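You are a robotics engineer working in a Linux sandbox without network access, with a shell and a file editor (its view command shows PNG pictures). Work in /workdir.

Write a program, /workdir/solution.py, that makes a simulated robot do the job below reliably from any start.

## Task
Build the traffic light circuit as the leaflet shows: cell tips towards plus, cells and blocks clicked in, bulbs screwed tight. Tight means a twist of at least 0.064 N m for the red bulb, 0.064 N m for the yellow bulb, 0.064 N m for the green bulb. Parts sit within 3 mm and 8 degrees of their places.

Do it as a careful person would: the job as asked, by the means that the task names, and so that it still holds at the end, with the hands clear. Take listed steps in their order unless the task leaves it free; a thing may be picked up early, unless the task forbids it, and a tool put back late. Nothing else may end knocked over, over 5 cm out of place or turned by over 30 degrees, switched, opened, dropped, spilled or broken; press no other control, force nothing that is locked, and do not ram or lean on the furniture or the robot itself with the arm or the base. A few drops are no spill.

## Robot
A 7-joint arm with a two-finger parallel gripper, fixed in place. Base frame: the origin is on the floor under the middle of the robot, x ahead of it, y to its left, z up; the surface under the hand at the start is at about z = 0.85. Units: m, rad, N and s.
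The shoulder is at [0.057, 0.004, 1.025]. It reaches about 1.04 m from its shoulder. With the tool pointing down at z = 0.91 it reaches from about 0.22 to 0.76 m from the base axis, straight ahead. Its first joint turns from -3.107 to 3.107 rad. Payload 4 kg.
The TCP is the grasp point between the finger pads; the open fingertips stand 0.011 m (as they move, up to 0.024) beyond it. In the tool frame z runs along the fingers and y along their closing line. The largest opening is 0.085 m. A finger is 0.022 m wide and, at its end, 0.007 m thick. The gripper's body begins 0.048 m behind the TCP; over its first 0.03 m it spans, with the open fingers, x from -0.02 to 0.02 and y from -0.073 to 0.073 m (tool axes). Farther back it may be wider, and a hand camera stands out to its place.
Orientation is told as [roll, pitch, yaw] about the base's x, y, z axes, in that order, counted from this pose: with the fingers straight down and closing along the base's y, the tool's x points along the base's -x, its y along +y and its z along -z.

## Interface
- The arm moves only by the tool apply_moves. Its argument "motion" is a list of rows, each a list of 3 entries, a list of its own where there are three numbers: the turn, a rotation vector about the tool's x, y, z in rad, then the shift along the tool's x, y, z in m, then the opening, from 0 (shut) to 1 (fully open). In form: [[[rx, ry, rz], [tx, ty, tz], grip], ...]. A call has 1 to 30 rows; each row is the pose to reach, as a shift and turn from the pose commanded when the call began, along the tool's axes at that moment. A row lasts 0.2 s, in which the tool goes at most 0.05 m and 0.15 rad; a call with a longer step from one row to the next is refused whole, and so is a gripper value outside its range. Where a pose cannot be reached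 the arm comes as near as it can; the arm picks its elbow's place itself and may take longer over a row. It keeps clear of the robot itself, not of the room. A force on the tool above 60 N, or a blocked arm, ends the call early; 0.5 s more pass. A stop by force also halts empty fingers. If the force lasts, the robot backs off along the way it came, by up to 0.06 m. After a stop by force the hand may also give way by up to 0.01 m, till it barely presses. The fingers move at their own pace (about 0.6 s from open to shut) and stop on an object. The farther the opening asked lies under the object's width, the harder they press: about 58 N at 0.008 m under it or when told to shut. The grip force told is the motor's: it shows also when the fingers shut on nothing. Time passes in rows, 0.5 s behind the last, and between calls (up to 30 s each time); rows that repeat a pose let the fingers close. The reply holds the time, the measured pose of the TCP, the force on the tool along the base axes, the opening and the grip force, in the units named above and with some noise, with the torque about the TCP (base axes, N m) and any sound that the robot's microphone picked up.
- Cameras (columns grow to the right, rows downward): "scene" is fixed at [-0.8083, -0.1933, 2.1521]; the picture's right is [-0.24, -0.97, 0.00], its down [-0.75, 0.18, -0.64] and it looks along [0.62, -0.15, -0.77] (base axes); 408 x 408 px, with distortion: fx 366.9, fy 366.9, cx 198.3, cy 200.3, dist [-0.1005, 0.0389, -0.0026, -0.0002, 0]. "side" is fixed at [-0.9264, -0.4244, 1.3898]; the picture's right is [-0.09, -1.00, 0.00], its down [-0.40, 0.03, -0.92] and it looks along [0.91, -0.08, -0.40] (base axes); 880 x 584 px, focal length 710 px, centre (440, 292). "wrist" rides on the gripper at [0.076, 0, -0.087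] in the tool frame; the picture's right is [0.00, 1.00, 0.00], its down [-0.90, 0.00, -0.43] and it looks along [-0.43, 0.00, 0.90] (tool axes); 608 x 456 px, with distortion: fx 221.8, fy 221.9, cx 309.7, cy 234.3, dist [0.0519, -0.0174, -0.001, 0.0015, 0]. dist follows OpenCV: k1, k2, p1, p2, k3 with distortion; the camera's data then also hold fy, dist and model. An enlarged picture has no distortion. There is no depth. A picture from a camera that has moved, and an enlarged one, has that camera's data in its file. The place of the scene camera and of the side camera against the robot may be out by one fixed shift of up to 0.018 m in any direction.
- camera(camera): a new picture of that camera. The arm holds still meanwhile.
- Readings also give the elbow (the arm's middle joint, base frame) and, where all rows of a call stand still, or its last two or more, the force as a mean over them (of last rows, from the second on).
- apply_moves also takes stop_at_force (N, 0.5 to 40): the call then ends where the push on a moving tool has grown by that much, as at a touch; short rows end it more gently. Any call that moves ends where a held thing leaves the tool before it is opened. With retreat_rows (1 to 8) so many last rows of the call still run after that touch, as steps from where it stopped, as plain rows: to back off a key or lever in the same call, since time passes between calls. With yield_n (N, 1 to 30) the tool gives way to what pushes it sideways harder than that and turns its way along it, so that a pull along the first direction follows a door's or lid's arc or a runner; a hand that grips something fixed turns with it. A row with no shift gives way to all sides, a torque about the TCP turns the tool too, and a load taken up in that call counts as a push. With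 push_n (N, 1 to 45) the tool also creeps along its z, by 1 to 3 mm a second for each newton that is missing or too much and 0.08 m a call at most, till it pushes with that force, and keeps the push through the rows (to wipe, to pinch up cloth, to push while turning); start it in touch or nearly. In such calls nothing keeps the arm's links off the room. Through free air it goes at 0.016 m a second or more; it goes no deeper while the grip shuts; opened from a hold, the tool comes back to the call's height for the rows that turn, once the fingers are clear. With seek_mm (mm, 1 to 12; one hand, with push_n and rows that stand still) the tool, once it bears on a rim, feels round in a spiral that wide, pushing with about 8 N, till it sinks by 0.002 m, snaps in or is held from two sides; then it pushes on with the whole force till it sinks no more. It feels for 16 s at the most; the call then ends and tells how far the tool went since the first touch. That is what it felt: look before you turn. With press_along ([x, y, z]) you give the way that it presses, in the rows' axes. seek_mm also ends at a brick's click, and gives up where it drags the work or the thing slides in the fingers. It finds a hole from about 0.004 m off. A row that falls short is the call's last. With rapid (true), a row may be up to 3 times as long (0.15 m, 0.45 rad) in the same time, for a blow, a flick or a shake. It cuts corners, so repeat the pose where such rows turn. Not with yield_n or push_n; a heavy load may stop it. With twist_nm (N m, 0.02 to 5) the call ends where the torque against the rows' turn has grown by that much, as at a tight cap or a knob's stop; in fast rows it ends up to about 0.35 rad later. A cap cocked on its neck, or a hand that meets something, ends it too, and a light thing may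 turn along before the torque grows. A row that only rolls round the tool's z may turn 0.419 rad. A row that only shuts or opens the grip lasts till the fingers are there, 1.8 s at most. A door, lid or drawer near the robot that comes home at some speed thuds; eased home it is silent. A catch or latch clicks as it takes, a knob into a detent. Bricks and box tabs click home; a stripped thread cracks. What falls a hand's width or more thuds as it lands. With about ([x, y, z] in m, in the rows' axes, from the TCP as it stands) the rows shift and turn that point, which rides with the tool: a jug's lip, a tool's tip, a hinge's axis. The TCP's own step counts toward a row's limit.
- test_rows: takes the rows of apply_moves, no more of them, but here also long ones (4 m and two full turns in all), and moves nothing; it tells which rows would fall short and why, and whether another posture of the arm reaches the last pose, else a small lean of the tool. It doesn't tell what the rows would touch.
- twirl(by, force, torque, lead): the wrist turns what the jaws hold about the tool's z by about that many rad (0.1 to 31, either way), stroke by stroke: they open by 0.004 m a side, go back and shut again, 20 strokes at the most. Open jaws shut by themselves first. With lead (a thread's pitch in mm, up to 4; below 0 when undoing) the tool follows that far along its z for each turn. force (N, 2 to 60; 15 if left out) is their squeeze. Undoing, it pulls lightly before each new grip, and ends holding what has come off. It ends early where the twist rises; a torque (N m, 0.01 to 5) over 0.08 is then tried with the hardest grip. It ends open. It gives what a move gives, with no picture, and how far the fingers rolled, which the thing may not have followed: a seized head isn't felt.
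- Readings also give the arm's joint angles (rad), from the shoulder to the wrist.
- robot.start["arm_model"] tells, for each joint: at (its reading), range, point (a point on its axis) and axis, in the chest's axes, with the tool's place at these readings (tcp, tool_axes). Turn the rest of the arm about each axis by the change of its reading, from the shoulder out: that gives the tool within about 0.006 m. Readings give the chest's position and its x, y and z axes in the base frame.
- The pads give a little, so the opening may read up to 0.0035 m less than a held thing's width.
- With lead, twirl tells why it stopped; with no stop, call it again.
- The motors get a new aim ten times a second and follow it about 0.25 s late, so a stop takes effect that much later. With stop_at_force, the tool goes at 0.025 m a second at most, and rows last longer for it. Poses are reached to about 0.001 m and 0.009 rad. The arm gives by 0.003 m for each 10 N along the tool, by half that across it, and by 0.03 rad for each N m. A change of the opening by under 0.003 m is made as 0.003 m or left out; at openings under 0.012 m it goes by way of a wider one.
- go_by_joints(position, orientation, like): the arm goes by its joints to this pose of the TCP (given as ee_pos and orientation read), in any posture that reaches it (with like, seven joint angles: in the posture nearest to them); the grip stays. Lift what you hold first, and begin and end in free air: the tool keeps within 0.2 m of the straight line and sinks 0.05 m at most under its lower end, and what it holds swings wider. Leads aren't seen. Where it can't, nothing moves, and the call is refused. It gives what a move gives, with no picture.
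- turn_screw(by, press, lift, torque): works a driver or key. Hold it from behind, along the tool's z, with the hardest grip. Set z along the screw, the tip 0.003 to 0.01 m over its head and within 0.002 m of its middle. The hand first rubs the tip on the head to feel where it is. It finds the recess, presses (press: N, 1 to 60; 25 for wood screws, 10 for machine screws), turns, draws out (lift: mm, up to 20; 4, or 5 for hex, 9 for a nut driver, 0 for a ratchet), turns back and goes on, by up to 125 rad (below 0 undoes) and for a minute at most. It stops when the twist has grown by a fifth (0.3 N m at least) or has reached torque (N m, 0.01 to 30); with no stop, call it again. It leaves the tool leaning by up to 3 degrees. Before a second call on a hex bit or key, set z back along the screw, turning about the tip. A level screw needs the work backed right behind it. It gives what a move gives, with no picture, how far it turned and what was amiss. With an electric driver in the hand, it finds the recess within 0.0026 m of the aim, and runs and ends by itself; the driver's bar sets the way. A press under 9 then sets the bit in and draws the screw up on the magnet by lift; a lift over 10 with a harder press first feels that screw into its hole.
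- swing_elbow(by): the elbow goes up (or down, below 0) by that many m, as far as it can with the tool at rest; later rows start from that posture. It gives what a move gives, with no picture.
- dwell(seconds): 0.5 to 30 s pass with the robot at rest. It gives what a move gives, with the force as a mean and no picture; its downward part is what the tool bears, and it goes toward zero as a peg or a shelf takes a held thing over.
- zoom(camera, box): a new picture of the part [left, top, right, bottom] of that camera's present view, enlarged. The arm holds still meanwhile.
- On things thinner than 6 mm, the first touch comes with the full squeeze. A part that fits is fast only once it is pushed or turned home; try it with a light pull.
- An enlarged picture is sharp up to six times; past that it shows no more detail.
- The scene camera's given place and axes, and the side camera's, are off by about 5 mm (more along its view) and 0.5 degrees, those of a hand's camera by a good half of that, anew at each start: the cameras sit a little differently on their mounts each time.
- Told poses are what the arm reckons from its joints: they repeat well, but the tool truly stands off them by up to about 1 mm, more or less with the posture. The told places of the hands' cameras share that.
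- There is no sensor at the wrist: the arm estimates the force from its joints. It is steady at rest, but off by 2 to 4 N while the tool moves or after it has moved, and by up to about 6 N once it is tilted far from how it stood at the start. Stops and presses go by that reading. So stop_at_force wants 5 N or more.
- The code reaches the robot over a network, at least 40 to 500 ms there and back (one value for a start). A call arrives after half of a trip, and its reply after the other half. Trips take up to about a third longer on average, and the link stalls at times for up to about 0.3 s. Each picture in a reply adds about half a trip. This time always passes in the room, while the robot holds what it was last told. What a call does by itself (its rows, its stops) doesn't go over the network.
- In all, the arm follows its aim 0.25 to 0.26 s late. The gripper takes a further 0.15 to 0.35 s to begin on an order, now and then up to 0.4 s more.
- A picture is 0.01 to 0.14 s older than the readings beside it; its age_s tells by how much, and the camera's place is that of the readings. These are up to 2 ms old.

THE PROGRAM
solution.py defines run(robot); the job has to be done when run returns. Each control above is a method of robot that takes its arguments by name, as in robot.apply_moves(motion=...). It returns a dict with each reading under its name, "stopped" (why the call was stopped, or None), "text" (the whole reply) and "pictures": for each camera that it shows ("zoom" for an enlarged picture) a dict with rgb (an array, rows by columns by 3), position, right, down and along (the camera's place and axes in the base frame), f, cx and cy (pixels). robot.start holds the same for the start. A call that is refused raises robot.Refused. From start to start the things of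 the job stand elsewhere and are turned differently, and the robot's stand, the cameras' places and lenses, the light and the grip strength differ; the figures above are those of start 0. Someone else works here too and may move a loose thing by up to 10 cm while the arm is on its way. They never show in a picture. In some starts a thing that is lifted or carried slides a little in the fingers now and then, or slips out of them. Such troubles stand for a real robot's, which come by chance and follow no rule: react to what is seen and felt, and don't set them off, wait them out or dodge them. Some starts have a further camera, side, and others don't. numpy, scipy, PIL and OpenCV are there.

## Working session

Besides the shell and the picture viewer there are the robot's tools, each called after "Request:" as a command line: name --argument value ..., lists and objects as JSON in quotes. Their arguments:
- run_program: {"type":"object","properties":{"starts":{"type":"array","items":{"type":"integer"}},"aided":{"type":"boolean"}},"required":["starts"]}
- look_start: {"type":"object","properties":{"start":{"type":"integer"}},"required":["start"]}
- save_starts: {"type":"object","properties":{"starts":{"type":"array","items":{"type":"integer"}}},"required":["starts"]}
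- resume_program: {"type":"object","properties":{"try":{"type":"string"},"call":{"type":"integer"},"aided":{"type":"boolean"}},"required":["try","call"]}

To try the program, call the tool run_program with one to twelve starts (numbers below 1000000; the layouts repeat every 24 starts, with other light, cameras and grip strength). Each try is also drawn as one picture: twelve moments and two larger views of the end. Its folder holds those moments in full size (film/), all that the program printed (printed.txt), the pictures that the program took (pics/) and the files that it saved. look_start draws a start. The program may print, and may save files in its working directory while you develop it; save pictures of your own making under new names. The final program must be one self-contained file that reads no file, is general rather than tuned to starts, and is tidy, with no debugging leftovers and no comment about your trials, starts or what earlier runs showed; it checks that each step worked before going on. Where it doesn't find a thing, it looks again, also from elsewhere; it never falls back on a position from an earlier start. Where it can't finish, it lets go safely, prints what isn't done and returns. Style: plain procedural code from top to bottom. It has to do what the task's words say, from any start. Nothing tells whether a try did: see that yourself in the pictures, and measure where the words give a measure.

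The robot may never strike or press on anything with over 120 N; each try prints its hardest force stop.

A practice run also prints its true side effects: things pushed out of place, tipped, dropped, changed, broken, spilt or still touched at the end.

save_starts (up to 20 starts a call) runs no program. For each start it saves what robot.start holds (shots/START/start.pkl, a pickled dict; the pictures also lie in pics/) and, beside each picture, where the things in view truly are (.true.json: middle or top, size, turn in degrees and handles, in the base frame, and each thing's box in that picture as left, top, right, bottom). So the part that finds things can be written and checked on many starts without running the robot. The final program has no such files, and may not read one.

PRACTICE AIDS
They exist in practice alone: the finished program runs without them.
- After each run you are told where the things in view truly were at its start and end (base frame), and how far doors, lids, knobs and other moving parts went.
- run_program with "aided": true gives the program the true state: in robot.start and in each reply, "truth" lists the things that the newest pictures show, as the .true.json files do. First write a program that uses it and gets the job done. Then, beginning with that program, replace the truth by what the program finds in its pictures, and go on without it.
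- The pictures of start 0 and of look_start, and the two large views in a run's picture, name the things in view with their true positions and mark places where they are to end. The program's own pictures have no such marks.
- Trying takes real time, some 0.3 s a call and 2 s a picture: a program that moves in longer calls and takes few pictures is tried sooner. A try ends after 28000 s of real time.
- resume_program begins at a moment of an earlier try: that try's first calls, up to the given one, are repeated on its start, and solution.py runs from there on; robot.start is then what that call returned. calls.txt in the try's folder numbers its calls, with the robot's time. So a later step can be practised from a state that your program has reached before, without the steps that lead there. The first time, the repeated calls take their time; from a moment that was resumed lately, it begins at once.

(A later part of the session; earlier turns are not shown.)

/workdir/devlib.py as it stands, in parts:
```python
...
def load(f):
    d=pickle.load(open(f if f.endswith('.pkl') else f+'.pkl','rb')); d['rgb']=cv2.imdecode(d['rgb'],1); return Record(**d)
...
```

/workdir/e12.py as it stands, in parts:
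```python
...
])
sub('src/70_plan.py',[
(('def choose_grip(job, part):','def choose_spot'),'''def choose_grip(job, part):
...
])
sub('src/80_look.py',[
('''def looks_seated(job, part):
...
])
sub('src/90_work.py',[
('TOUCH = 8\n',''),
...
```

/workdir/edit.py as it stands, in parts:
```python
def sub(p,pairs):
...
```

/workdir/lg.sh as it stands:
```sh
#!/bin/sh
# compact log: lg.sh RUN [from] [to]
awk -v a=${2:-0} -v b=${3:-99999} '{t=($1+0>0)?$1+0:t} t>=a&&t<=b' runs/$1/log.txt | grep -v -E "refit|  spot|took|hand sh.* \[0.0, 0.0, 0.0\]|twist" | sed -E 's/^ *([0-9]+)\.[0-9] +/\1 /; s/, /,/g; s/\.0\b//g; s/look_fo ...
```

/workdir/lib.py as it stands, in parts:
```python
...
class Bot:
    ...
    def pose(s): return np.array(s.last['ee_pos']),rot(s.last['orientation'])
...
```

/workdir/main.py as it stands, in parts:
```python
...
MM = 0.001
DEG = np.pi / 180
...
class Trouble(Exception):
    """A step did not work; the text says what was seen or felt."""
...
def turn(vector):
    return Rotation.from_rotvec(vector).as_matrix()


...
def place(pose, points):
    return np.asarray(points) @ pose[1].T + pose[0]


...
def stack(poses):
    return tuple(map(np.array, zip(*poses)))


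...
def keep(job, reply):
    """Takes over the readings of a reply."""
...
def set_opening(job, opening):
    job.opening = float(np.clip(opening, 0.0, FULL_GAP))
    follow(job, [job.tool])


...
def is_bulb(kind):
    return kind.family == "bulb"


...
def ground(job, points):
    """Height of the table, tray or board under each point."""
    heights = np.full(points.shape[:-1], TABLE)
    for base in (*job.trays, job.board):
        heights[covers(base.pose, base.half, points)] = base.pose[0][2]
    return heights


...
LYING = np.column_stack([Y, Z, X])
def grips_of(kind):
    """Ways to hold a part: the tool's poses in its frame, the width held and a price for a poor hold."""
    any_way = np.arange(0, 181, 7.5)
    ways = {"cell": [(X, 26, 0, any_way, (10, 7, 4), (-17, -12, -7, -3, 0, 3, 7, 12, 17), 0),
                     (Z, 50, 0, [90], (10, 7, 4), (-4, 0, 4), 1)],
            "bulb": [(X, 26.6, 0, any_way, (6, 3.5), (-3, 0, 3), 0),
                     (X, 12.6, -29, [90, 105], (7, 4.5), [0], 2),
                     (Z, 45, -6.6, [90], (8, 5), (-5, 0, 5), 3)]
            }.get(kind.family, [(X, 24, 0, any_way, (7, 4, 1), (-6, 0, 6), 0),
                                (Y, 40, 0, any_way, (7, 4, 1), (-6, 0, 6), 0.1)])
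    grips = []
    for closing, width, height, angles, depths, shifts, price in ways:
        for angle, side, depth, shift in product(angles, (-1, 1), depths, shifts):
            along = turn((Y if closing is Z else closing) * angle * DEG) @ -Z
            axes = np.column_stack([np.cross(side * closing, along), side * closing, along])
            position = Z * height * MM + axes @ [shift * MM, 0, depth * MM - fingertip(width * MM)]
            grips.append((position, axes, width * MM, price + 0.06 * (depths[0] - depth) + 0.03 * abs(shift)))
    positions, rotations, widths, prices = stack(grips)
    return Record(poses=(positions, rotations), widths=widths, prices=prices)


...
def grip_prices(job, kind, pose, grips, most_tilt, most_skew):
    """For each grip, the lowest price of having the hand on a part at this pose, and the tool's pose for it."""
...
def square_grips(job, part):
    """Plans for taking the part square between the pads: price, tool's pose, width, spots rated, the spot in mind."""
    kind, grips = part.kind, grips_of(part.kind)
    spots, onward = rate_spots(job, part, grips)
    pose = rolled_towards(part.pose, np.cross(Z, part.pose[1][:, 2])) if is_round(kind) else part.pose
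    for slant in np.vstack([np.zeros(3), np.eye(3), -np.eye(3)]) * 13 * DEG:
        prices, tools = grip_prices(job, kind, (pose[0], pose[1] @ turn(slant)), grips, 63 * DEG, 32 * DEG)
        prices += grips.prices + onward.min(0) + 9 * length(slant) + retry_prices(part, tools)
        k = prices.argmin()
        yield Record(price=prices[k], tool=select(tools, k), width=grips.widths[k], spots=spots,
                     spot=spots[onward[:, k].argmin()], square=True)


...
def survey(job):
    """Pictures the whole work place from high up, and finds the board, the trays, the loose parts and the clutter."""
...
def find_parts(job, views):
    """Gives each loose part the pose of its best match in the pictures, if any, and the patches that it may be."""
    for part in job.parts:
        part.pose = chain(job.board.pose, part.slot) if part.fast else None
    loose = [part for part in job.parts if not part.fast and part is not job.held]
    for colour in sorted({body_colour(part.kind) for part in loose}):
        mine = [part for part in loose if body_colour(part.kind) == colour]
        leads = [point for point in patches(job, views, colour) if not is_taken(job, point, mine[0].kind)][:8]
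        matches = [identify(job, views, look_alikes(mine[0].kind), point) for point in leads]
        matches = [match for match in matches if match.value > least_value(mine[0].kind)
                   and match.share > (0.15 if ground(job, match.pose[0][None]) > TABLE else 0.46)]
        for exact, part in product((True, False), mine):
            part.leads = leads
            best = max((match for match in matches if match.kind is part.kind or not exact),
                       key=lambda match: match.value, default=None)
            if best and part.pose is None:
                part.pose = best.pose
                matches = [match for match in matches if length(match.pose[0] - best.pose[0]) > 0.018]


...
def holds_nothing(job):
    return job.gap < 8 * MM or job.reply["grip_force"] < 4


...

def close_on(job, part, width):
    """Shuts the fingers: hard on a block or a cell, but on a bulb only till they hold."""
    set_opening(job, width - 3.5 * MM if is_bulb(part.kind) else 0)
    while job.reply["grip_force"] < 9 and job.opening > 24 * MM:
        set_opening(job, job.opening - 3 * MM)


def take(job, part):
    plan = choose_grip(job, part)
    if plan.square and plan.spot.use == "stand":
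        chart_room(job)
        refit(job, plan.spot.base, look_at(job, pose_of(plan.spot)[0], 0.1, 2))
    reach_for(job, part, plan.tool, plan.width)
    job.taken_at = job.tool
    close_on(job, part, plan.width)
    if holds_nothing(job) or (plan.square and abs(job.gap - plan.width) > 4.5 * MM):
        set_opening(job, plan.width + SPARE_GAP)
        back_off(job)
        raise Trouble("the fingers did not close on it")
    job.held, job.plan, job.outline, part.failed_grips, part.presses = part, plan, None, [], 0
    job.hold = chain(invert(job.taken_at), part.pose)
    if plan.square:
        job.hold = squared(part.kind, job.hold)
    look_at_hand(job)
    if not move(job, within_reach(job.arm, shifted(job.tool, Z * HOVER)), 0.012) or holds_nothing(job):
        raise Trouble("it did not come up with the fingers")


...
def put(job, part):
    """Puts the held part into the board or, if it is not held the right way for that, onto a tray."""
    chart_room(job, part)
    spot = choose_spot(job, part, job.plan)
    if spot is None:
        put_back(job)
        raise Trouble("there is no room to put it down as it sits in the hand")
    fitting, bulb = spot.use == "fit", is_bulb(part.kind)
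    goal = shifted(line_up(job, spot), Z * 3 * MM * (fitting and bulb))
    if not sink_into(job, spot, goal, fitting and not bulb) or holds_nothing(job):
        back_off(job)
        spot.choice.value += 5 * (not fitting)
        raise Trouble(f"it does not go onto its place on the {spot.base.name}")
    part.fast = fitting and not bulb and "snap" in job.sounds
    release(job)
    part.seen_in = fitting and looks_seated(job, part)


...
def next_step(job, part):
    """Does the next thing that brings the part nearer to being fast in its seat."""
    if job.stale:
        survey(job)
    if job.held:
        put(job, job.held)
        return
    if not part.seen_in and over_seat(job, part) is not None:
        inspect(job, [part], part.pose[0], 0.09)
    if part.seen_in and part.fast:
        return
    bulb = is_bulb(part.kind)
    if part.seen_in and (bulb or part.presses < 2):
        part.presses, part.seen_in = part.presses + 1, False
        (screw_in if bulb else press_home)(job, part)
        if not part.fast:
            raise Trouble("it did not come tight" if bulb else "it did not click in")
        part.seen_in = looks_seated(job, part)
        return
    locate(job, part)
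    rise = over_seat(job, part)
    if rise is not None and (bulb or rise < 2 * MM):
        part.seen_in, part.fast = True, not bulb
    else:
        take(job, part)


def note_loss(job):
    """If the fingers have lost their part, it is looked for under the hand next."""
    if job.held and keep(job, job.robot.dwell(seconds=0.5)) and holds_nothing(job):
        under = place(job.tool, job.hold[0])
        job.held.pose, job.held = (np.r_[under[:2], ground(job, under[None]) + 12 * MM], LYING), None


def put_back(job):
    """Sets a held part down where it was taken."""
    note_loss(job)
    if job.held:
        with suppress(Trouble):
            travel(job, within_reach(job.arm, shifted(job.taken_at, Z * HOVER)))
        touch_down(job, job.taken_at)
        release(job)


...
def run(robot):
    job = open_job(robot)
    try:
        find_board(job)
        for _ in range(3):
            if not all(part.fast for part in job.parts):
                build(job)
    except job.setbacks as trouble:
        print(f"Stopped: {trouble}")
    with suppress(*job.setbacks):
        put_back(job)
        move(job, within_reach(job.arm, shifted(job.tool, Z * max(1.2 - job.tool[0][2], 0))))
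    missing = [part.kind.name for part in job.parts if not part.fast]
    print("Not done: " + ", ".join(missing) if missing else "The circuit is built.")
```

Request:
run_program --starts '[160,184,66,71,51,57]' --aided true

```text
start 160: the program ran to its end; ended at 1391 s after 791 calls; force stops 0; side effects: none; picture: runs/032_start160/film.png
truly, at the start (base frame, m): circuit board middle [0.445, -0.375, 0.871], turned -135.0 degrees; round cell middle [0.305, -0.787, 0.863], turned -153.0 degrees; round cell middle [0.197, -0.48, 0.881], turned 55.0 degrees; fuse block middle [0.145, -0.598, 0.875], turned -135.0 degrees; red bulb holder middle [0.807, -0.2, 0.865], turned -45.0 degrees; yellow bulb holder middle [0.577, -0.306, 0.866], turned -135.0 degrees; green bulb holder middle [0.746, -0.152, 0.879], turned -135.0 degrees; red bulb middle [0.283, -0.622, 0.877], turned -135.0 degrees; yellow bulb middle [0.306, -0.44, 0.864], turned 163.0 degrees; green bulb middle [0.384, -0.617, 0.864], turned 29.0 degrees; red button block middle [0.555, -0.188, 0.876], turned -135.0 degrees; yellow button block middle [0.668, -0.074, 0.876], turned -135.0 degrees; green button block middle [0.514, -0.119, 0.865], turned 120.0 degrees; bulb board middle [0.24, -0.58, 0.862], turned -135.0 degrees
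truly, at the end (base frame, m): circuit board middle [0.445, -0.375, 0.871], turned -135.0 degrees; round cell middle [0.514, -0.403, 0.887], turned -135.0 degrees; round cell middle [0.473, -0.444, 0.887], turned -135.0 degrees; fuse block middle [0.377, -0.441, 0.878], turned -135.0 degrees; red bulb holder middle [0.504, -0.314, 0.882], turned -135.0 degrees; yellow bulb holder middle [0.462, -0.356, 0.882], turned 45.0 degrees; green bulb holder middle [0.419, -0.399, 0.882], turned -135.0 degrees; red bulb middle [0.504, -0.314, 0.915], turned -163.0 degrees; yellow bulb middle [0.461, -0.356, 0.915], turned 40.0 degrees; green bulb middle [0.419, -0.398, 0.915], turned 132.0 degrees; red button block middle [0.465, -0.274, 0.88], turned -135.0 degrees; yellow button block middle [0.422, -0.317, 0.88], turned 45.0 degrees; green button block middle [0.38, -0.359, 0.88], turned -135.0 degrees; bulb board middle [0.24, -0.58, 0.862], turned -135.0 degrees; board marker middle [0.604, -0.435, 0.859], turned 49.0 degrees; big barcoded slide box middle [0.537, -0.622, 0.877], turned -131.0 degrees
yellow bulb: the fingers did not close on it
yellow bulb: the fingers did not close on it
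The circuit is built.

start 184: the program ran to its end; ended at 1234 s after 741 calls; force stops 0; side effects: none; picture: runs/032_start184/film.png
truly, at the start (base frame, m): circuit board middle [0.445, -0.375, 0.871], turned -135.0 degrees; round cell middle [0.305, -0.787, 0.863], turned -153.0 degrees; round cell middle [0.197, -0.48, 0.881], turned 55.0 degrees; fuse block middle [0.145, -0.598, 0.875], turned -135.0 degrees; red bulb holder middle [0.807, -0.2, 0.865], turned -45.0 degrees; yellow bulb holder middle [0.577, -0.306, 0.866], turned -135.0 degrees; green bulb holder middle [0.746, -0.152, 0.879], turned -135.0 degrees; red bulb middle [0.283, -0.622, 0.877], turned -135.0 degrees; yellow bulb middle [0.306, -0.44, 0.864], turned 163.0 degrees; green bulb middle [0.384, -0.617, 0.864], turned 29.0 degrees; red button block middle [0.555, -0.188, 0.876], turned -135.0 degrees; yellow button block middle [0.668, -0.074, 0.876], turned -135.0 degrees; green button block middle [0.514, -0.119, 0.865], turned 120.0 degrees; bulb board middle [0.24, -0.58, 0.862], turned -135.0 degrees
truly, at the end (base frame, m): circuit board middle [0.446, -0.375, 0.871], turned -135.0 degrees; round cell middle [0.473, -0.444, 0.887], turned -135.0 degrees; round cell middle [0.514, -0.403, 0.887], turned -135.0 degrees; fuse block middle [0.377, -0.441, 0.878], turned 45.0 degrees; red bulb holder middle [0.504, -0.314, 0.882], turned -135.0 degrees; yellow bulb holder middle [0.462, -0.356, 0.882], turned 45.0 degrees; green bulb holder middle [0.42, -0.399, 0.882], turned -135.0 degrees; red bulb middle [0.504, -0.313, 0.915], turned 117.0 degrees; yellow bulb middle [0.462, -0.356, 0.915], turned -36.0 degrees; green bulb middle [0.419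, -0.398, 0.915], turned 71.0 degrees; red button block middle [0.465, -0.274, 0.88], turned -135.0 degrees; yellow button block middle [0.422, -0.316, 0.88], turned -135.0 degrees; green button block middle [0.38, -0.359, 0.88], turned -135.0 degrees; bulb board middle [0.24, -0.58, 0.862], turned -135.0 degrees; board marker middle [0.604, -0.435, 0.859], turned 49.0 degrees; big barcoded slide box middle [0.537, -0.622, 0.877], turned -131.0 degrees
truly, parts that move: small carton left end flap turns from 0 (shut) to 130 (open) degrees: 160.1 at the start, 160.1 to 160.1 on the way, 160.1 at the end
yellow bulb: the fingers did not close on it
The circuit is built.

start 66: the program ran to its end; ended at 1481 s after 905 calls; force stops 0; side effects: none; picture: runs/032_start66/film.png
truly, at the start (base frame, m): circuit board middle [0.343, -0.284, 0.871], turned -138.0 degrees; round cell middle [0.124, -0.502, 0.881], turned -16.0 degrees; round cell middle [0.184, -0.429, 0.881], turned 132.0 degrees; fuse block middle [0.039, -0.491, 0.875], turned -135.0 degrees; red bulb holder middle [0.583, -0.103, 0.879], turned -135.0 degrees; yellow bulb holder middle [0.527, -0.159, 0.879], turned -135.0 degrees; green bulb holder middle [0.767, -0.054, 0.862], turned -57.0 degrees; red bulb middle [0.251, -0.557, 0.864], turned 107.0 degrees; yellow bulb middle [0.063, -0.348, 0.864], turned -164.0 degrees; green bulb middle [0.12, -0.573, 0.877], turned -135.0 degrees; red button block middle [0.357, -0.085, 0.862], turned 133.0 degrees; yellow button block middle [0.64, 0.05, 0.865], turned 28.0 degrees; green button block middle [0.479, -0.215, 0.862], turned 73.0 degrees; plug block board middle [0.544, -0.064, 0.859], turned -135.0 degrees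; board marker middle [0.498, -0.329, 0.859], turned 49.0 degrees; parcel tape roll middle [0.771, -0.149, 0.874], turned 45.0 degrees
truly, at the end (base frame, m): circuit board middle [0.343, -0.284, 0.871], turned -138.0 degrees; round cell middle [0.41, -0.315, 0.887], turned -138.0 degrees; round cell middle [0.367, -0.354, 0.887], turned -138.0 degrees; fuse block middle [0.271, -0.347, 0.878], turned 42.0 degrees; red bulb holder middle [0.405, -0.226, 0.882], turned -138.0 degrees; yellow bulb holder middle [0.36, -0.266, 0.882], turned -138.0 degrees; green bulb holder middle [0.316, -0.306, 0.883], turned -138.0 degrees; red bulb middle [0.405, -0.226, 0.915], turned 170.0 degrees; yellow bulb middle [0.36, -0.266, 0.915], turned -72.0 degrees; green bulb middle [0.316, -0.306, 0.915], turned -122.0 degrees; red button block middle [0.367, -0.184, 0.88], turned -138.0 degrees; yellow button block middle [0.323, -0.224, 0.88], turned -138.0 degrees; green button block middle [0.278, -0.265, 0.88], turned 42.0 degrees; bulb board middle [0.135, -0.473, 0.862], turned -135.0 degrees
red button block: the arm did not get there: stopped in row 16: the held thing left the tool; the commanded pose is now the measured one
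red button block: it is not where it was looked for
The circuit is built.

start 71: the program ran to its end; ended at 1337 s after 788 calls; force stops 0; side effects: none; picture: runs/032_start71/film.png
truly, at the start (base frame, m): circuit board middle [0.304, -0.304, 0.871], turned -135.0 degrees; round cell middle [0.094, -0.443, 0.881], turned 131.0 degrees; round cell middle [0.137, -0.26, 0.863], turned -20.0 degrees; fuse block middle [0.003, -0.527, 0.875], turned -135.0 degrees; red bulb holder middle [0.475, -0.276, 0.866], turned -134.0 degrees; yellow bulb holder middle [0.375, -0.175, 0.866], turned 47.0 degrees; green bulb holder middle [0.607, 0.044, 0.862], turned 73.0 degrees; red bulb middle [-0.089, -0.523, 0.864], turned 175.0 degrees; yellow bulb middle [0.233, -0.438, 0.864], turned -77.0 degrees; green bulb middle [0.085, -0.608, 0.877], turned -135.0 degrees; red button block middle [0.43, 0.009, 0.865], turned 125.0 degrees; yellow button block middle [0.646, -0.195, 0.862], turned 178.0 degrees; green button block middle [0.47, -0.06, 0.876], turned -135.0 degrees; bulb board middle [0.099, -0.509, 0.862], turned -135.0 degrees
truly, at the end (base frame, m): circuit board middle [0.304, -0.305, 0.871], turned -135.0 degrees; round cell middle [0.331, -0.373, 0.887], turned -135.0 degrees; round cell middle [0.373, -0.332, 0.887], turned -135.0 degrees; fuse block middle [0.235, -0.37, 0.878], turned -135.0 degrees; red bulb holder middle [0.363, -0.243, 0.882], turned 45.0 degrees; yellow bulb holder middle [0.32, -0.286, 0.882], turned -135.0 degrees; green bulb holder middle [0.278, -0.328, 0.882], turned 45.0 degrees; red bulb middle [0.363, -0.243, 0.915], turned 59.0 degrees; yellow bulb middle [0.32, -0.286, 0.915],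 turned 70.0 degrees; green bulb middle [0.278, -0.328, 0.915], turned 140.0 degrees; red button block middle [0.323, -0.203, 0.88], turned -135.0 degrees; yellow button block middle [0.281, -0.246, 0.88], turned -135.0 degrees; green button block middle [0.238, -0.288, 0.88], turned 45.0 degrees; board marker middle [0.463, -0.364, 0.859], turned 49.0 degrees; big barcoded slide box middle [0.396, -0.552, 0.877], turned -131.0 degrees; bulb board middle [0.099, -0.508, 0.862], turned -135.0 degrees
yellow bulb: the fingers did not close on it
The circuit is built.

start 51: the program ran to its end; ended at 1678 s after 917 calls; force stops 0; side effects: none; picture: runs/032_start51/film.png
truly, at the start (base frame, m): circuit board middle [0.43, -0.05, 0.871], turned -90.0 degrees; round cell middle [0.429, -0.334, 0.881], turned 149.0 degrees; round cell middle [0.43, -0.255, 0.881], turned -4.0 degrees; fuse block middle [0.431, -0.5, 0.862], turned -90.0 degrees; red bulb holder middle [0.652, 0.091, 0.862], turned 38.0 degrees; yellow bulb holder middle [0.561, 0.141, 0.866], turned 1.0 degrees; green bulb holder middle [0.3, 0.317, 0.866], turned 180.0 degrees; red bulb middle [0.293, -0.376, 0.864], turned 122.0 degrees; yellow bulb middle [0.56, -0.236, 0.862], turned -77.0 degrees; green bulb middle [0.432, -0.193, 0.864], turned -9.0 degrees; red button block middle [0.403, 0.096, 0.865], turned -84.0 degrees; yellow button block middle [0.636, 0.219, 0.862], turned -12.0 degrees; green button block middle [0.375, 0.24, 0.876], turned -90.0 degrees; bulb board middle [0.43, -0.34, 0.862], turned -90.0 degrees
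truly, at the end (base frame, m): circuit board middle [0.43, -0.05, 0.871], turned -90.0 degrees; round cell middle [0.498, -0.079, 0.887], turned -90.0 degrees; round cell middle [0.498, -0.021, 0.887], turned -90.0 degrees; fuse block middle [0.428, -0.145, 0.878], turned 90.0 degrees; red bulb holder middle [0.428, 0.035, 0.882], turned -90.0 degrees; yellow bulb holder middle [0.428, -0.025, 0.882], turned -90.0 degrees; green bulb holder middle [0.428, -0.085, 0.882], turned -90.0 degrees; red bulb middle [0.428, 0.035, 0.915], turned 82.0 degrees; yellow bulb middle [0.428, -0.025, 0.915], turned 136.0 degrees; green bulb middle [0.428, -0.085, 0.915], turned -22.0 degrees; red button block middle [0.372, 0.035, 0.88], turned -90.0 degrees; yellow button block middle [0.372, -0.025, 0.88], turned -90.0 degrees; green button block middle [0.372, -0.085, 0.88], turned 90.0 degrees; board marker middle [0.585, 0.02, 0.859], turned 94.0 degrees; big barcoded slide box middle [0.67, -0.16, 0.877], turned -86.0 degrees; bulb board middle [0.429, -0.34, 0.862], turned -90.0 degrees
The circuit is built.

start 57: the program ran to its end; ended at 2576 s after 1603 calls; force stops 0; side effects: none; picture: runs/032_start57/film.png
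truly, at the start (base frame, m): circuit board middle [0.36, -0.277, 0.871], turned -131.0 degrees; round cell middle [0.234, -0.346, 0.863], turned 143.0 degrees; round cell middle [0.056, -0.561, 0.881], turned -46.0 degrees; fuse block middle [0.074, -0.527, 0.875], turned -135.0 degrees; red bulb holder middle [0.633, -0.151, 0.879], turned -134.0 degrees; yellow bulb holder middle [0.577, -0.209, 0.879], turned -134.0 degrees; green bulb holder middle [0.689, -0.094, 0.879], turned -134.0 degrees; red bulb middle [0.241, -0.645, 0.864], turned 125.0 degrees; yellow bulb middle [0.414, -0.472, 0.864], turned -75.0 degrees; green bulb middle [0.307, -0.558, 0.862], turned 53.0 degrees; red button block middle [0.499, -0.132, 0.876], turned -134.0 degrees; yellow button block middle [0.502, 0.008, 0.862], turned 133.0 degrees; green button block middle [0.555, -0.074, 0.876], turned -134.0 degrees; bulb board middle [0.17, -0.509, 0.862], turned -135.0 degrees; flower vase middle [0.219, -0.771, 0.915], turned 45.0 degrees; clock box middle [0.346, -0.686, 0.89], turned -143.0 degrees
truly, at the end (base frame, m): circuit board middle [0.36, -0.277, 0.871], turned -131.0 degrees; round cell middle [0.393, -0.344, 0.887], turned -131.0 degrees; round cell middle [0.431, -0.3, 0.887], turned -131.0 degrees; fuse block middle [0.297, -0.348, 0.878], turned 50.0 degrees; red bulb holder middle [0.414, -0.212, 0.882], turned -131.0 degrees; yellow bulb holder middle [0.375, -0.257, 0.882], turned -131.0 degrees; green bulb holder middle [0.336, -0.303, 0.882], turned -131.0 degrees; red bulb middle [0.414, -0.211, 0.915], turned 95.0 degrees; yellow bulb middle [0.375, -0.257, 0.915], turned -130.0 degrees; green bulb middle [0.336, -0.302, 0.915], turned 129.0 degrees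; red button block middle [0.372, -0.175, 0.88], turned 49.0 degrees; yellow button block middle [0.332, -0.22, 0.88], turned 49.0 degrees; green button block middle [0.293, -0.266, 0.88], turned -131.0 degrees; bulb board middle [0.169, -0.509, 0.862], turned -135.0 degrees
green bulb: it did not come up with the fingers
green bulb: it is not where it was looked for
green bulb: it is not where it was looked for
green bulb: it is not where it was looked for
green bulb: it is not where it was looked for
green bulb: it is not where it was looked for
green bulb: it is not where it was looked for
green bulb: it is not where it was looked for
green bulb: it is not where it was looked for
green bulb: it is not where it was looked for
red button block: the fingers met something on the way down
green bulb: it is not where it was looked for
The circuit is built.
```

```bash
cd /workdir; ./lg.sh 032_start57 | grep -v -E "SHORT|UNWIND|inspect" | awk '/green bulb/{f=1} f' | cut -c1-125 | head -75
```

```text
858 LF green bulb True sh0.78 v1239 tilt73 r0.61 [0.9,-0.2,-0.2] err[1,0,1] tt73 d063
858 grip 10 w42 +25/0 m4 > OBLIQUE
867 reached sh0.86 [-0,0.6,-0.8] d064
870 STOPPED stopped in row 1: the held thing left the tool; the commanded pose is now the measured one [1,-1,1] [306.7,-
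872 hand sh0.36 [0.6,0.9,0.5] [-0,0,0] err[-5,-1,4] tt73 d065
873 STOPPED stopped in row 1: the held thing left the tool; the commanded pose is now the measured one [0,2,-0] [306.3,-
green bulb: it did not come up with the fingers
884 LF green bulb False None None d066
green bulb: it is not where it was looked for
960 survey [[169.2,-509.5],[594,-112.8]] missing ['green bulb']
1001 LF green bulb False sh0.22 v58 tilt2 r0.50 [-7.2,4.9,13] d067
green bulb: it is not where it was looked for
1081 survey [[169.3,-509.4],[594,-112.9]] missing ['green bulb']
1119 LF green bulb False sh0.34 v36 tilt7 r0.50 [-2.9,-6.5,15.7] d068
green bulb: it is not where it was looked for
1207 survey [[169.2,-509.4],[594.2,-112.9]] missing ['green bulb']
green bulb: it is not where it was looked for
1329 survey [[169.3,-509.5],[593.9,-113]] missing ['green bulb']
1372 LF green bulb False sh0.22 v58 tilt12 r0.50 [-9.6,1.8,12.6] d069
green bulb: it is not where it was looked for
1451 survey [[169.2,-509.5],[593.9,-112.9]] missing ['green bulb']
1490 LF green bulb False sh0.31 v51 tilt16 r0.50 [-2.8,-6,12.8] d070
green bulb: it is not where it was looked for
1568 survey [[169.2,-509.5],[594.1,-112.9]] missing ['green bulb']
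green bulb: it is not where it was looked for
1675 survey [[169.2,-509.4],[594,-112.8]] missing ['green bulb']
green bulb: it is not where it was looked for
1792 survey [[169.3,-509.4],[594.1,-112.9]] missing ['green bulb']
1832 LF green bulb False sh0.18 v53 tilt30 r0.50 [-2.6,-0.8,11.6] d071
green bulb: it is not where it was looked for
1914 survey [[169.2,-509.4],[594.2,-112.7]] missing ['green bulb']
1956 LF red button True sh0.91 v1379 tilt1 r0.46 [-0.1,-0.3,1.7] err[0,0,1] tt0 d072
1956 grip 0 w24 +0/0 m5 > fit
red button: the fingers met something on the way down
1975 LF red button True sh0.93 v1424 tilt1 r0.46 [0,-0.1,-0.5] err[0,-1,1] tt0 d074
1975 grip 1.6 w40 +22/0 m5 > stand
1986 HEARD thud
1994 reached sh0.96 [-0.7,-0.6,0] d075
1996 hand sh0.94 [0.1,-0.5,1] [0,-0.3,-0] err[1,0,-1] tt0 d076
2010 touch left 11.4 [0,0,2] 
2016 SOUGHT left -0.8 [-0.9,3.3,-12.2] it sank and bears again,or is held from t 
2028 LF red button True sh0.94 v1430 tilt0 r0.46 [-0.1,-0.6,0.5] err[0,0,1] tt0 d078
2028 grip 0 w24 -0/0 m5 > fit
2040 reached sh1.00 [-0.3,-0.3,-0.8] d079
2041 hand sh0.77 [0.1,0.5,1.4] [-0,0.1,-0] err[1,0,-1] tt0 d080
2051 touch left 1.1 [0,1,-1] 
2056 pressed True sank 1.2 max 24 now 10
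2059 seated red button True fast c0.92 dz-1.6 err[0,-1,0] tt0 d082
2068 LF yellow button True sh0.95 v1724 tilt90 r0.44 [-0.1,0.3,1.5] err[0,0,-1] tt90 d083
2068 grip 3 w40 -37/0 m5 > stand
2091 reached sh0.63 [-0.2,0.1,0.4] d084
2093 hand sh0.61 [-0.3,-0.7,0.2] [-0,-0.1,0] err[2,0,-1] tt90 d085
2107 touch left -0.5 [1,-1,1] 
2122 LF yellow button True sh0.95 v1440 tilt1 r0.55 [-0.3,-1,0.3] err[1,0,1] tt0 d087
2122 grip 0 w24 +0/0 m5 > fit
2136 reached sh0.88 [-0.4,0.5,-0] d088
2137 hand sh0.72 [0.5,-0.1,1.6] [-0,0.3,0] err[1,0,-2] tt0 d089
2152 touch left 0.5 [4,1,2] 
2158 pressed True sank 1.2 max 28 now 6
2161 seated yellow button True fast c0.91 dz-1.5 err[1,-1,0] tt0 d091
2171 LF green button True sh0.92 v1589 tilt1 r0.50 [0,-0.1,-0.6] err[1,0,1] tt0 d092
2171 grip 0 w24 -0/0 m5 > fit
2181 reached sh0.95 [-0.2,-0.2,-0] d093
2183 hand sh0.82 [0.2,0.3,1.3] [-0,0.1,-0] err[1,0,-1] tt0 d094
2193 touch left 1.4 [1,0,1] 
2199 pressed True sank 1.2 max 25 now 7
2202 seated green button True fast c0.94 dz-1.5 err[1,-1,0] tt0 d096
green bulb: it is not where it was looked for
2288 survey [[169.3,-509.5],[593.4,-113.1]] missing []
2333 LF green bulb True sh0.79 v1121 tilt94 r0.58 [0.4,0.3,0.1] err[1,0,-1] tt96 d098
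2333 grip 5.6 w27 +11/10 m3 > lay
2345 reached sh0.73 [-0.7,-0.4,0.1] d099
2347 hand sh0.79 [-0.2,0.3,-0.1] [-0,-0,-0] err[1,1,-1] tt96 d100
2356 touch left -0.3 [1,3,-0] 
2369 LF green bulb True sh0.83 v1232 tilt94 r0.54 [-0.3,1.1,0.3] err[0,0,0] tt96 d102
```

```bash
cd /workdir; python3 - <<'EOF'
import cv2,numpy as np,glob,pickle,devlib
d='runs/032_start57/'
ims=[]
for f in [glob.glob(d+'d063*.jpg')[0],glob.glob(d+'d064*.jpg')[0],glob.glob(d+'d065*.jpg')[0],glob.glob(d+'d066*.jpg')[0]]:
    im=cv2.imread(f)[:, :608]; ims.append(cv2.resize(im,(440,330)))
ims.append(cv2.resize(devlib.load(d+'sv2/00.pkl').rgb[...,::-1],(440,330)))
ims.append(cv2.resize(cv2.imread(glob.glob(d+'d073*.jpg')[0])[:,:608],(440,330)))
cv2.imwrite('pics/m.png',np.vstack([np.hstack(ims[:3]),np.hstack(ims[3:])]))
EOF
grep -E "^ *8(6|7)[0-9]\." runs/032_start57/log.txt | cut -c1-200
```

```text
 867.9   reached sh0.86 [-0.0, 0.6, -0.8]  d064
 870.0   STOPPED stopped in row 1: the held thing left the tool; the commanded pose is now the measured one [1.0, -1.0, 1.0] [306.7, -556.0, 880.9]
 872.7   hand sh0.36 [0.6, 0.9, 0.5] [-0.0, 0.0, 0.0] err[-5, -1, 4] tt73 d065
 873.8   STOPPED stopped in row 1: the held thing left the tool; the commanded pose is now the measured one [0.0, 2.0, -0.0] [306.3, -556.5, 890.4]
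```

View /workdir/pics/m.png

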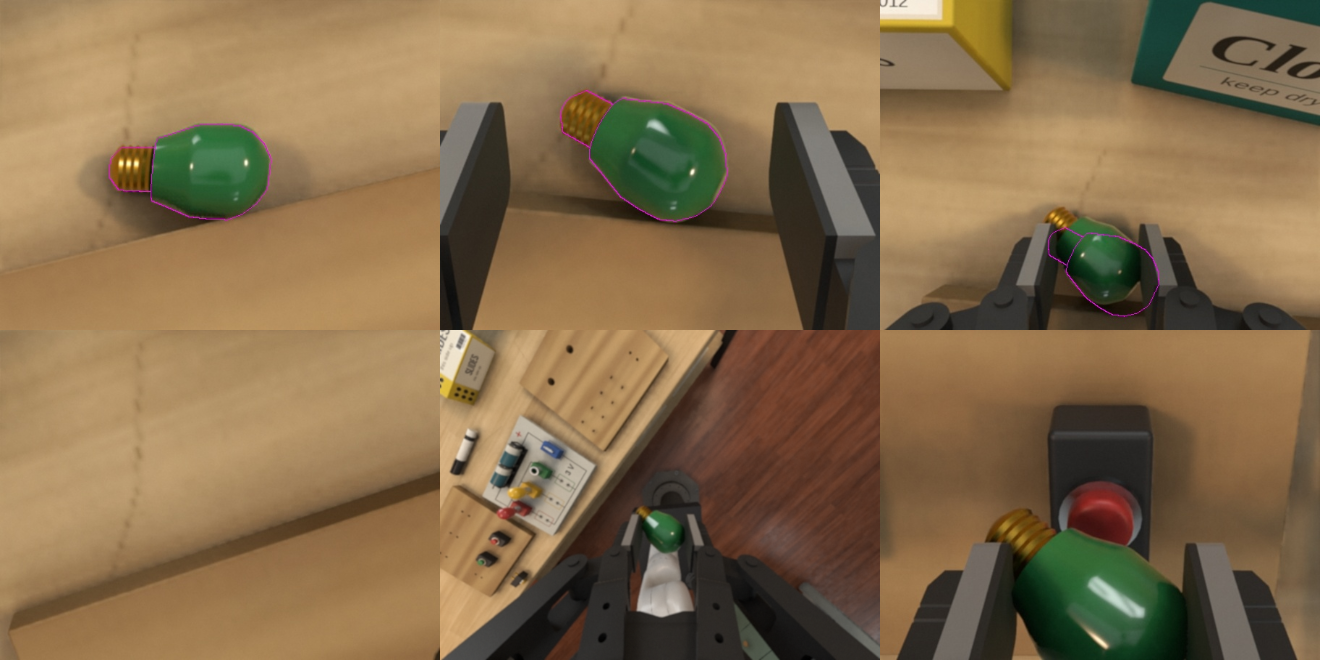

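```bash
cd /workdir; python3 - <<'EOF'
import glob,re
for f in sorted(glob.glob('runs/02[6-9]_*/log.txt')+glob.glob('runs/03[1-9]_*/log.txt')):
    L=open(f).read().splitlines(); last=''
    for i,l in enumerate(L):
        if 'look_for' in l: last=' '.join(l.split()[2:4])+' '+re.search(r'tilt\d+|$',l)[0]
        m=re.search(r'grip ([\d.]+) w(\d+) (\S+) m(\d) > (\w+)',l)
        if m and (m[5]=='OBLIQUE' or m[2] in('13','45','50')):
            res=next((x.strip() for x in L[i+1:i+12] if 'took' in x or re.match('[a-z]',x)),'')
            after=[x for x in L[i+1:i+16] if re.match('[a-z]',x) and x.strip()!=res]
            print(f[5:16].replace('_start',':').strip('/'),last,*m.groups(),'|',re.sub(r'^[\d.]+ +| q3.*|.*: (the fingers|it) ','',res)[:34], '| '+after[0].split(': ')[1][:25] if after else '')
EOF
```

```text
026:16 round cell tilt88 15.7 53 -25/0 3 OBLIQUE | took gap 52.0 63N  
026:16 yellow bulb tilt93 11.9 44 +0/0 3 OBLIQUE | took gap 44.0 16N  
026:16 green bulb tilt95 8.9 45 +10/5 4 lay | took gap 45.2 17N  
026:25 round cell tilt89 3.4 50 +1/1 5 lay | took gap 50.0 46N  
026:28 round cell tilt88 3.7 50 +10/2 5 lay | took gap 50.0 63N  
026:33 round cell tilt89 3.5 50 +1/1 5 lay | took gap 49.9 63N  
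026:33 round cell tilt87 4.8 50 +3/3 3 lay | took gap 50.5 63N  
026:33 green bulb tilt73 10.1 42 +25/0 4 OBLIQUE | took gap 33.6 21N  
027:35 green bulb tilt93 9.7 42 +0/0 5 OBLIQUE | did not close on it | it is not where it was lo
027:36 green bulb tilt93 8.8 45 -3/3 4 lay | took gap 45.1 21N  
027:37 round cell tilt88 4.5 50 -30/2 5 lay | took gap 50.3 51N  
027:37 red bulb tilt96 6.8 45 +6/6 4 lay | took gap 44.9 20N  
027:39 green holder tilt126 9.2 49 +25/0 5 OBLIQUE | took gap 48.3 45N  
028:28 round cell tilt88 3.9 50 +10/2 4 lay | took gap 50.3 63N  
028:28 red holder tilt89 9.0 50 +0/0 5 OBLIQUE | took gap 50.0 63N  
028:35 green bulb tilt94 6.0 13 +11/10 5 lay | took gap 12.8 32N  
028:41 red bulb tilt94 5.9 13 +4/0 5 lay | took gap 13.3 24N  
028:41 green bulb tilt93 6.7 13 +15/10 4 lay | took gap 13.3 29N  
028:42 green holder tilt90 15.2 43 +0/0 3 OBLIQUE | took gap 42.0 60N  
028:42 red bulb tilt94 7.0 45 -11/4 5 lay | took gap 44.8 18N  
028:42 green button tilt90 9.0 42 +0/0 5 OBLIQUE | took gap 34.4 56N  
028:44 green bulb tilt96 7.2 45 -21/6 5 lay | took gap 44.9 18N  
029:27 red bulb tilt93 6.1 13 +3/0 4 lay | took gap 12.9 19N  | it does not go onto its p
029:27 yellow bulb tilt73 10.8 44 +0/0 4 OBLIQUE | took gap 44.5 19N  
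029:27 green bulb tilt94 9.7 45 +0/0 4 OBLIQUE | took gap 45.2 20N  
029:45 yellow bulb tilt95 7.0 45 +5/5 5 lay | took gap 44.8 18N  
029:45 green bulb tilt94 9.4 45 +19/4 4 lay | took gap 45.2 18N  
029:46 yellow holder tilt90 9.0 50 +0/0 5 OBLIQUE | took gap 50.0 40N  
029:47 yellow bulb tilt95 8.6 13 -10/10 4 lay | did not close on it 
029:47 yellow bulb tilt94 11.0 45 +17/17 3 lay | did not close on it 
029:47 yellow bulb tilt73 11.9 44 +0/0 3 OBLIQUE | took gap 44.4 22N  
029:49 round cell tilt89 3.5 50 +1/1 5 lay | took gap 49.9 54N  
031:13 round cell tilt88 24.0 53 +25/0 1 OBLIQUE | took gap 52.5 44N  
032:16 round cell tilt88 16.3 50 +30/2 1 lay | took gap 52.4 54N  
032:16 yellow bulb tilt95 8.6 13 +10/10 4 lay | did not close on it 
032:16 yellow bulb tilt98 11.6 13 +11/9 4 lay | did not close on it 
032:16 yellow bulb tilt94 12.6 43 +0/0 3 OBLIQUE | took gap 43.6 19N  
032:16 green bulb tilt95 9.3 45 +10/4 4 lay | took gap 45.2 20N  
032:18 round cell tilt88 16.4 50 +40/2 1 lay | took gap 52.4 51N  
032:18 yellow bulb tilt95 8.6 13 +10/10 4 lay | did not close on it 
032:18 yellow bulb tilt86 11.9 43 +25/0 3 OBLIQUE | took gap 43.2 20N  
032:18 green bulb tilt95 9.3 45 +10/4 4 lay | took gap 45.2 19N  
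032:51 red bulb tilt93 6.1 13 +3/0 4 lay | took gap 13.3 16N  
032:51 yellow bulb tilt74 9.5 44 +0/0 4 OBLIQUE | took gap 44.5 20N  
032:51 green bulb tilt95 9.3 45 +0/0 4 OBLIQUE | took gap 45.2 16N  
032:57 round cell tilt89 3.5 50 +1/1 5 lay | took gap 50.2 36N  
032:57 round cell tilt88 4.8 50 +2/2 3 lay | took gap 50.5 35N  
032:57 green bulb tilt73 10.0 42 +25/0 4 OBLIQUE | did not come up with the fingers | it is not where it was lo
032:66 green holder tilt90 17.0 43 +0/0 2 OBLIQUE | took gap 33.1 48N  
032:66 red bulb tilt95 7.1 45 -11/5 5 lay | took gap 44.9 18N  
032:71 yellow bulb tilt95 8.3 13 -10/9 5 lay | did not close on it 
032:71 yellow bulb tilt93 10.3 44 +0/0 3 OBLIQUE | took gap 44.4 18N  
```

```bash
cd /workdir; cat > e13.py <<'EOF'
from edit import sub
sub('src/70_plan.py',[
('''"""Ways to hold a part: the tool's poses in its frame, the width held and a price for a poor hold."""''',
 '''"""Ways to hold a part: the tool's poses in its frame, the width and the height held, a price for a poor hold."""'''),
('''            grips.append((position, axes, width * MM, price + 0.06 * (depths[0] - depth) + 0.03 * abs(shift)))
    positions, rotations, widths, prices = stack(grips)
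    return Record(poses=(positions, rotations), widths=widths, prices=prices)
''','''            flaw = 0.06 * (depths[0] - depth) + 0.03 * abs(shift)
            grips.append((position, axes, width * MM, height * MM, price + flaw))
    positions, rotations, widths, heights, prices = stack(grips)
    return Record(poses=(positions, rotations), widths=widths, heights=heights, prices=prices)
'''),
('''        prices, tools = grip_prices(job, kind, (pose[0], pose[1] @ turn(slant)), grips, 63 * DEG, 32 * DEG)
''','''        axes = pose[1] @ turn(slant)
        about_grip = pose[0] + np.outer(grips.heights, (pose[1] - axes)[:, 2]), axes
        prices, tools = grip_prices(job, kind, about_grip, grips, 63 * DEG, 32 * DEG)
'''),
])
sub('src/80_look.py',[('if not part.fast and part is not job.held]','if not part.fast]')])
sub('src/90_work.py',[
(('def close_on(job, part, width):','def take('),'''def tighten(job, least):
    """Shuts the fingers in small steps till they hold, or down to the least opening."""
    while job.reply["grip_force"] < 9 and job.opening > least:
        set_opening(job, job.opening - 3 * MM)


def close_on(job, part, width):
    """Shuts the fingers: hard on a block or a cell, but on a bulb only till they hold."""
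    set_opening(job, width - 3.5 * MM if is_bulb(part.kind) else 0)
    tighten(job, 24 * MM)


def held_askew(job, plan):
    return plan.square and abs(job.gap - plan.width) > 4.5 * MM


'''),
('if holds_nothing(job) or (plan.square and abs(job.gap - plan.width) > 4.5 * MM):','if holds_nothing(job) or held_askew(job, plan):'),
('''    if spot is None:
        put_back(job)
        raise Trouble("there is no room to put it down as it sits in the hand")
''','''    if spot is None or held_askew(job, job.plan):
        put_back(job)
        raise Trouble("it cannot be put in as it sits in the hand")
'''),
('''    if job.stale:
        survey(job)
''','''    if job.stale:
        put_back(job)
        survey(job)
'''),
(('def note_loss(job):','def put_back'),'''def note_loss(job):
    """Slack fingers shut further; if their part is gone, it is looked for under the hand next."""
    if not job.held:
        return
    keep(job, job.robot.dwell(seconds=0.5))
    tighten(job, 15.5 * MM)
    if holds_nothing(job):
        under = place(job.tool, job.hold[0])
        job.held.pose, job.held = (np.r_[under[:2], ground(job, under[None]) + 12 * MM], LYING), None


'''),
])
EOF
python3 e13.py; ./mkdev.sh; awk 'length>120{print FNR}' main.py; for r in 032_start71 032_start160 028_start35 028_start41 029_start47; do d=$(grep -B1 -E "grip [0-9.]+ w13" runs/$r/log.txt | grep look_for | grep -o "d[0-9]*$" | head -1); echo -n "$r "; python3 t_room2.py $r sv1:$d; done
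```

```text
032_start71 sv1:d057 ('11.1 w44 +0/0 m3', array([ 0., -6., 13.]), 'spare 0.60')
032_start160 sv1:d053 ('11.9 w44 +25/0 m3', array([ 0., -6., 15.]), 'spare 0.55')
028_start35 sv1:d067 ('5.8 w13 +4/0 m5', array([-29.,   0.,  17.]), 'spare 0.66')
028_start41 sv1:d039 ('5.9 w13 +4/0 m5', array([-29.,  -0.,  17.]), 'spare 0.46')
029_start47 sv1:d055 ('12.1 w44 +25/0 m3', array([-3.,  6., 13.]), 'spare 0.33')
```

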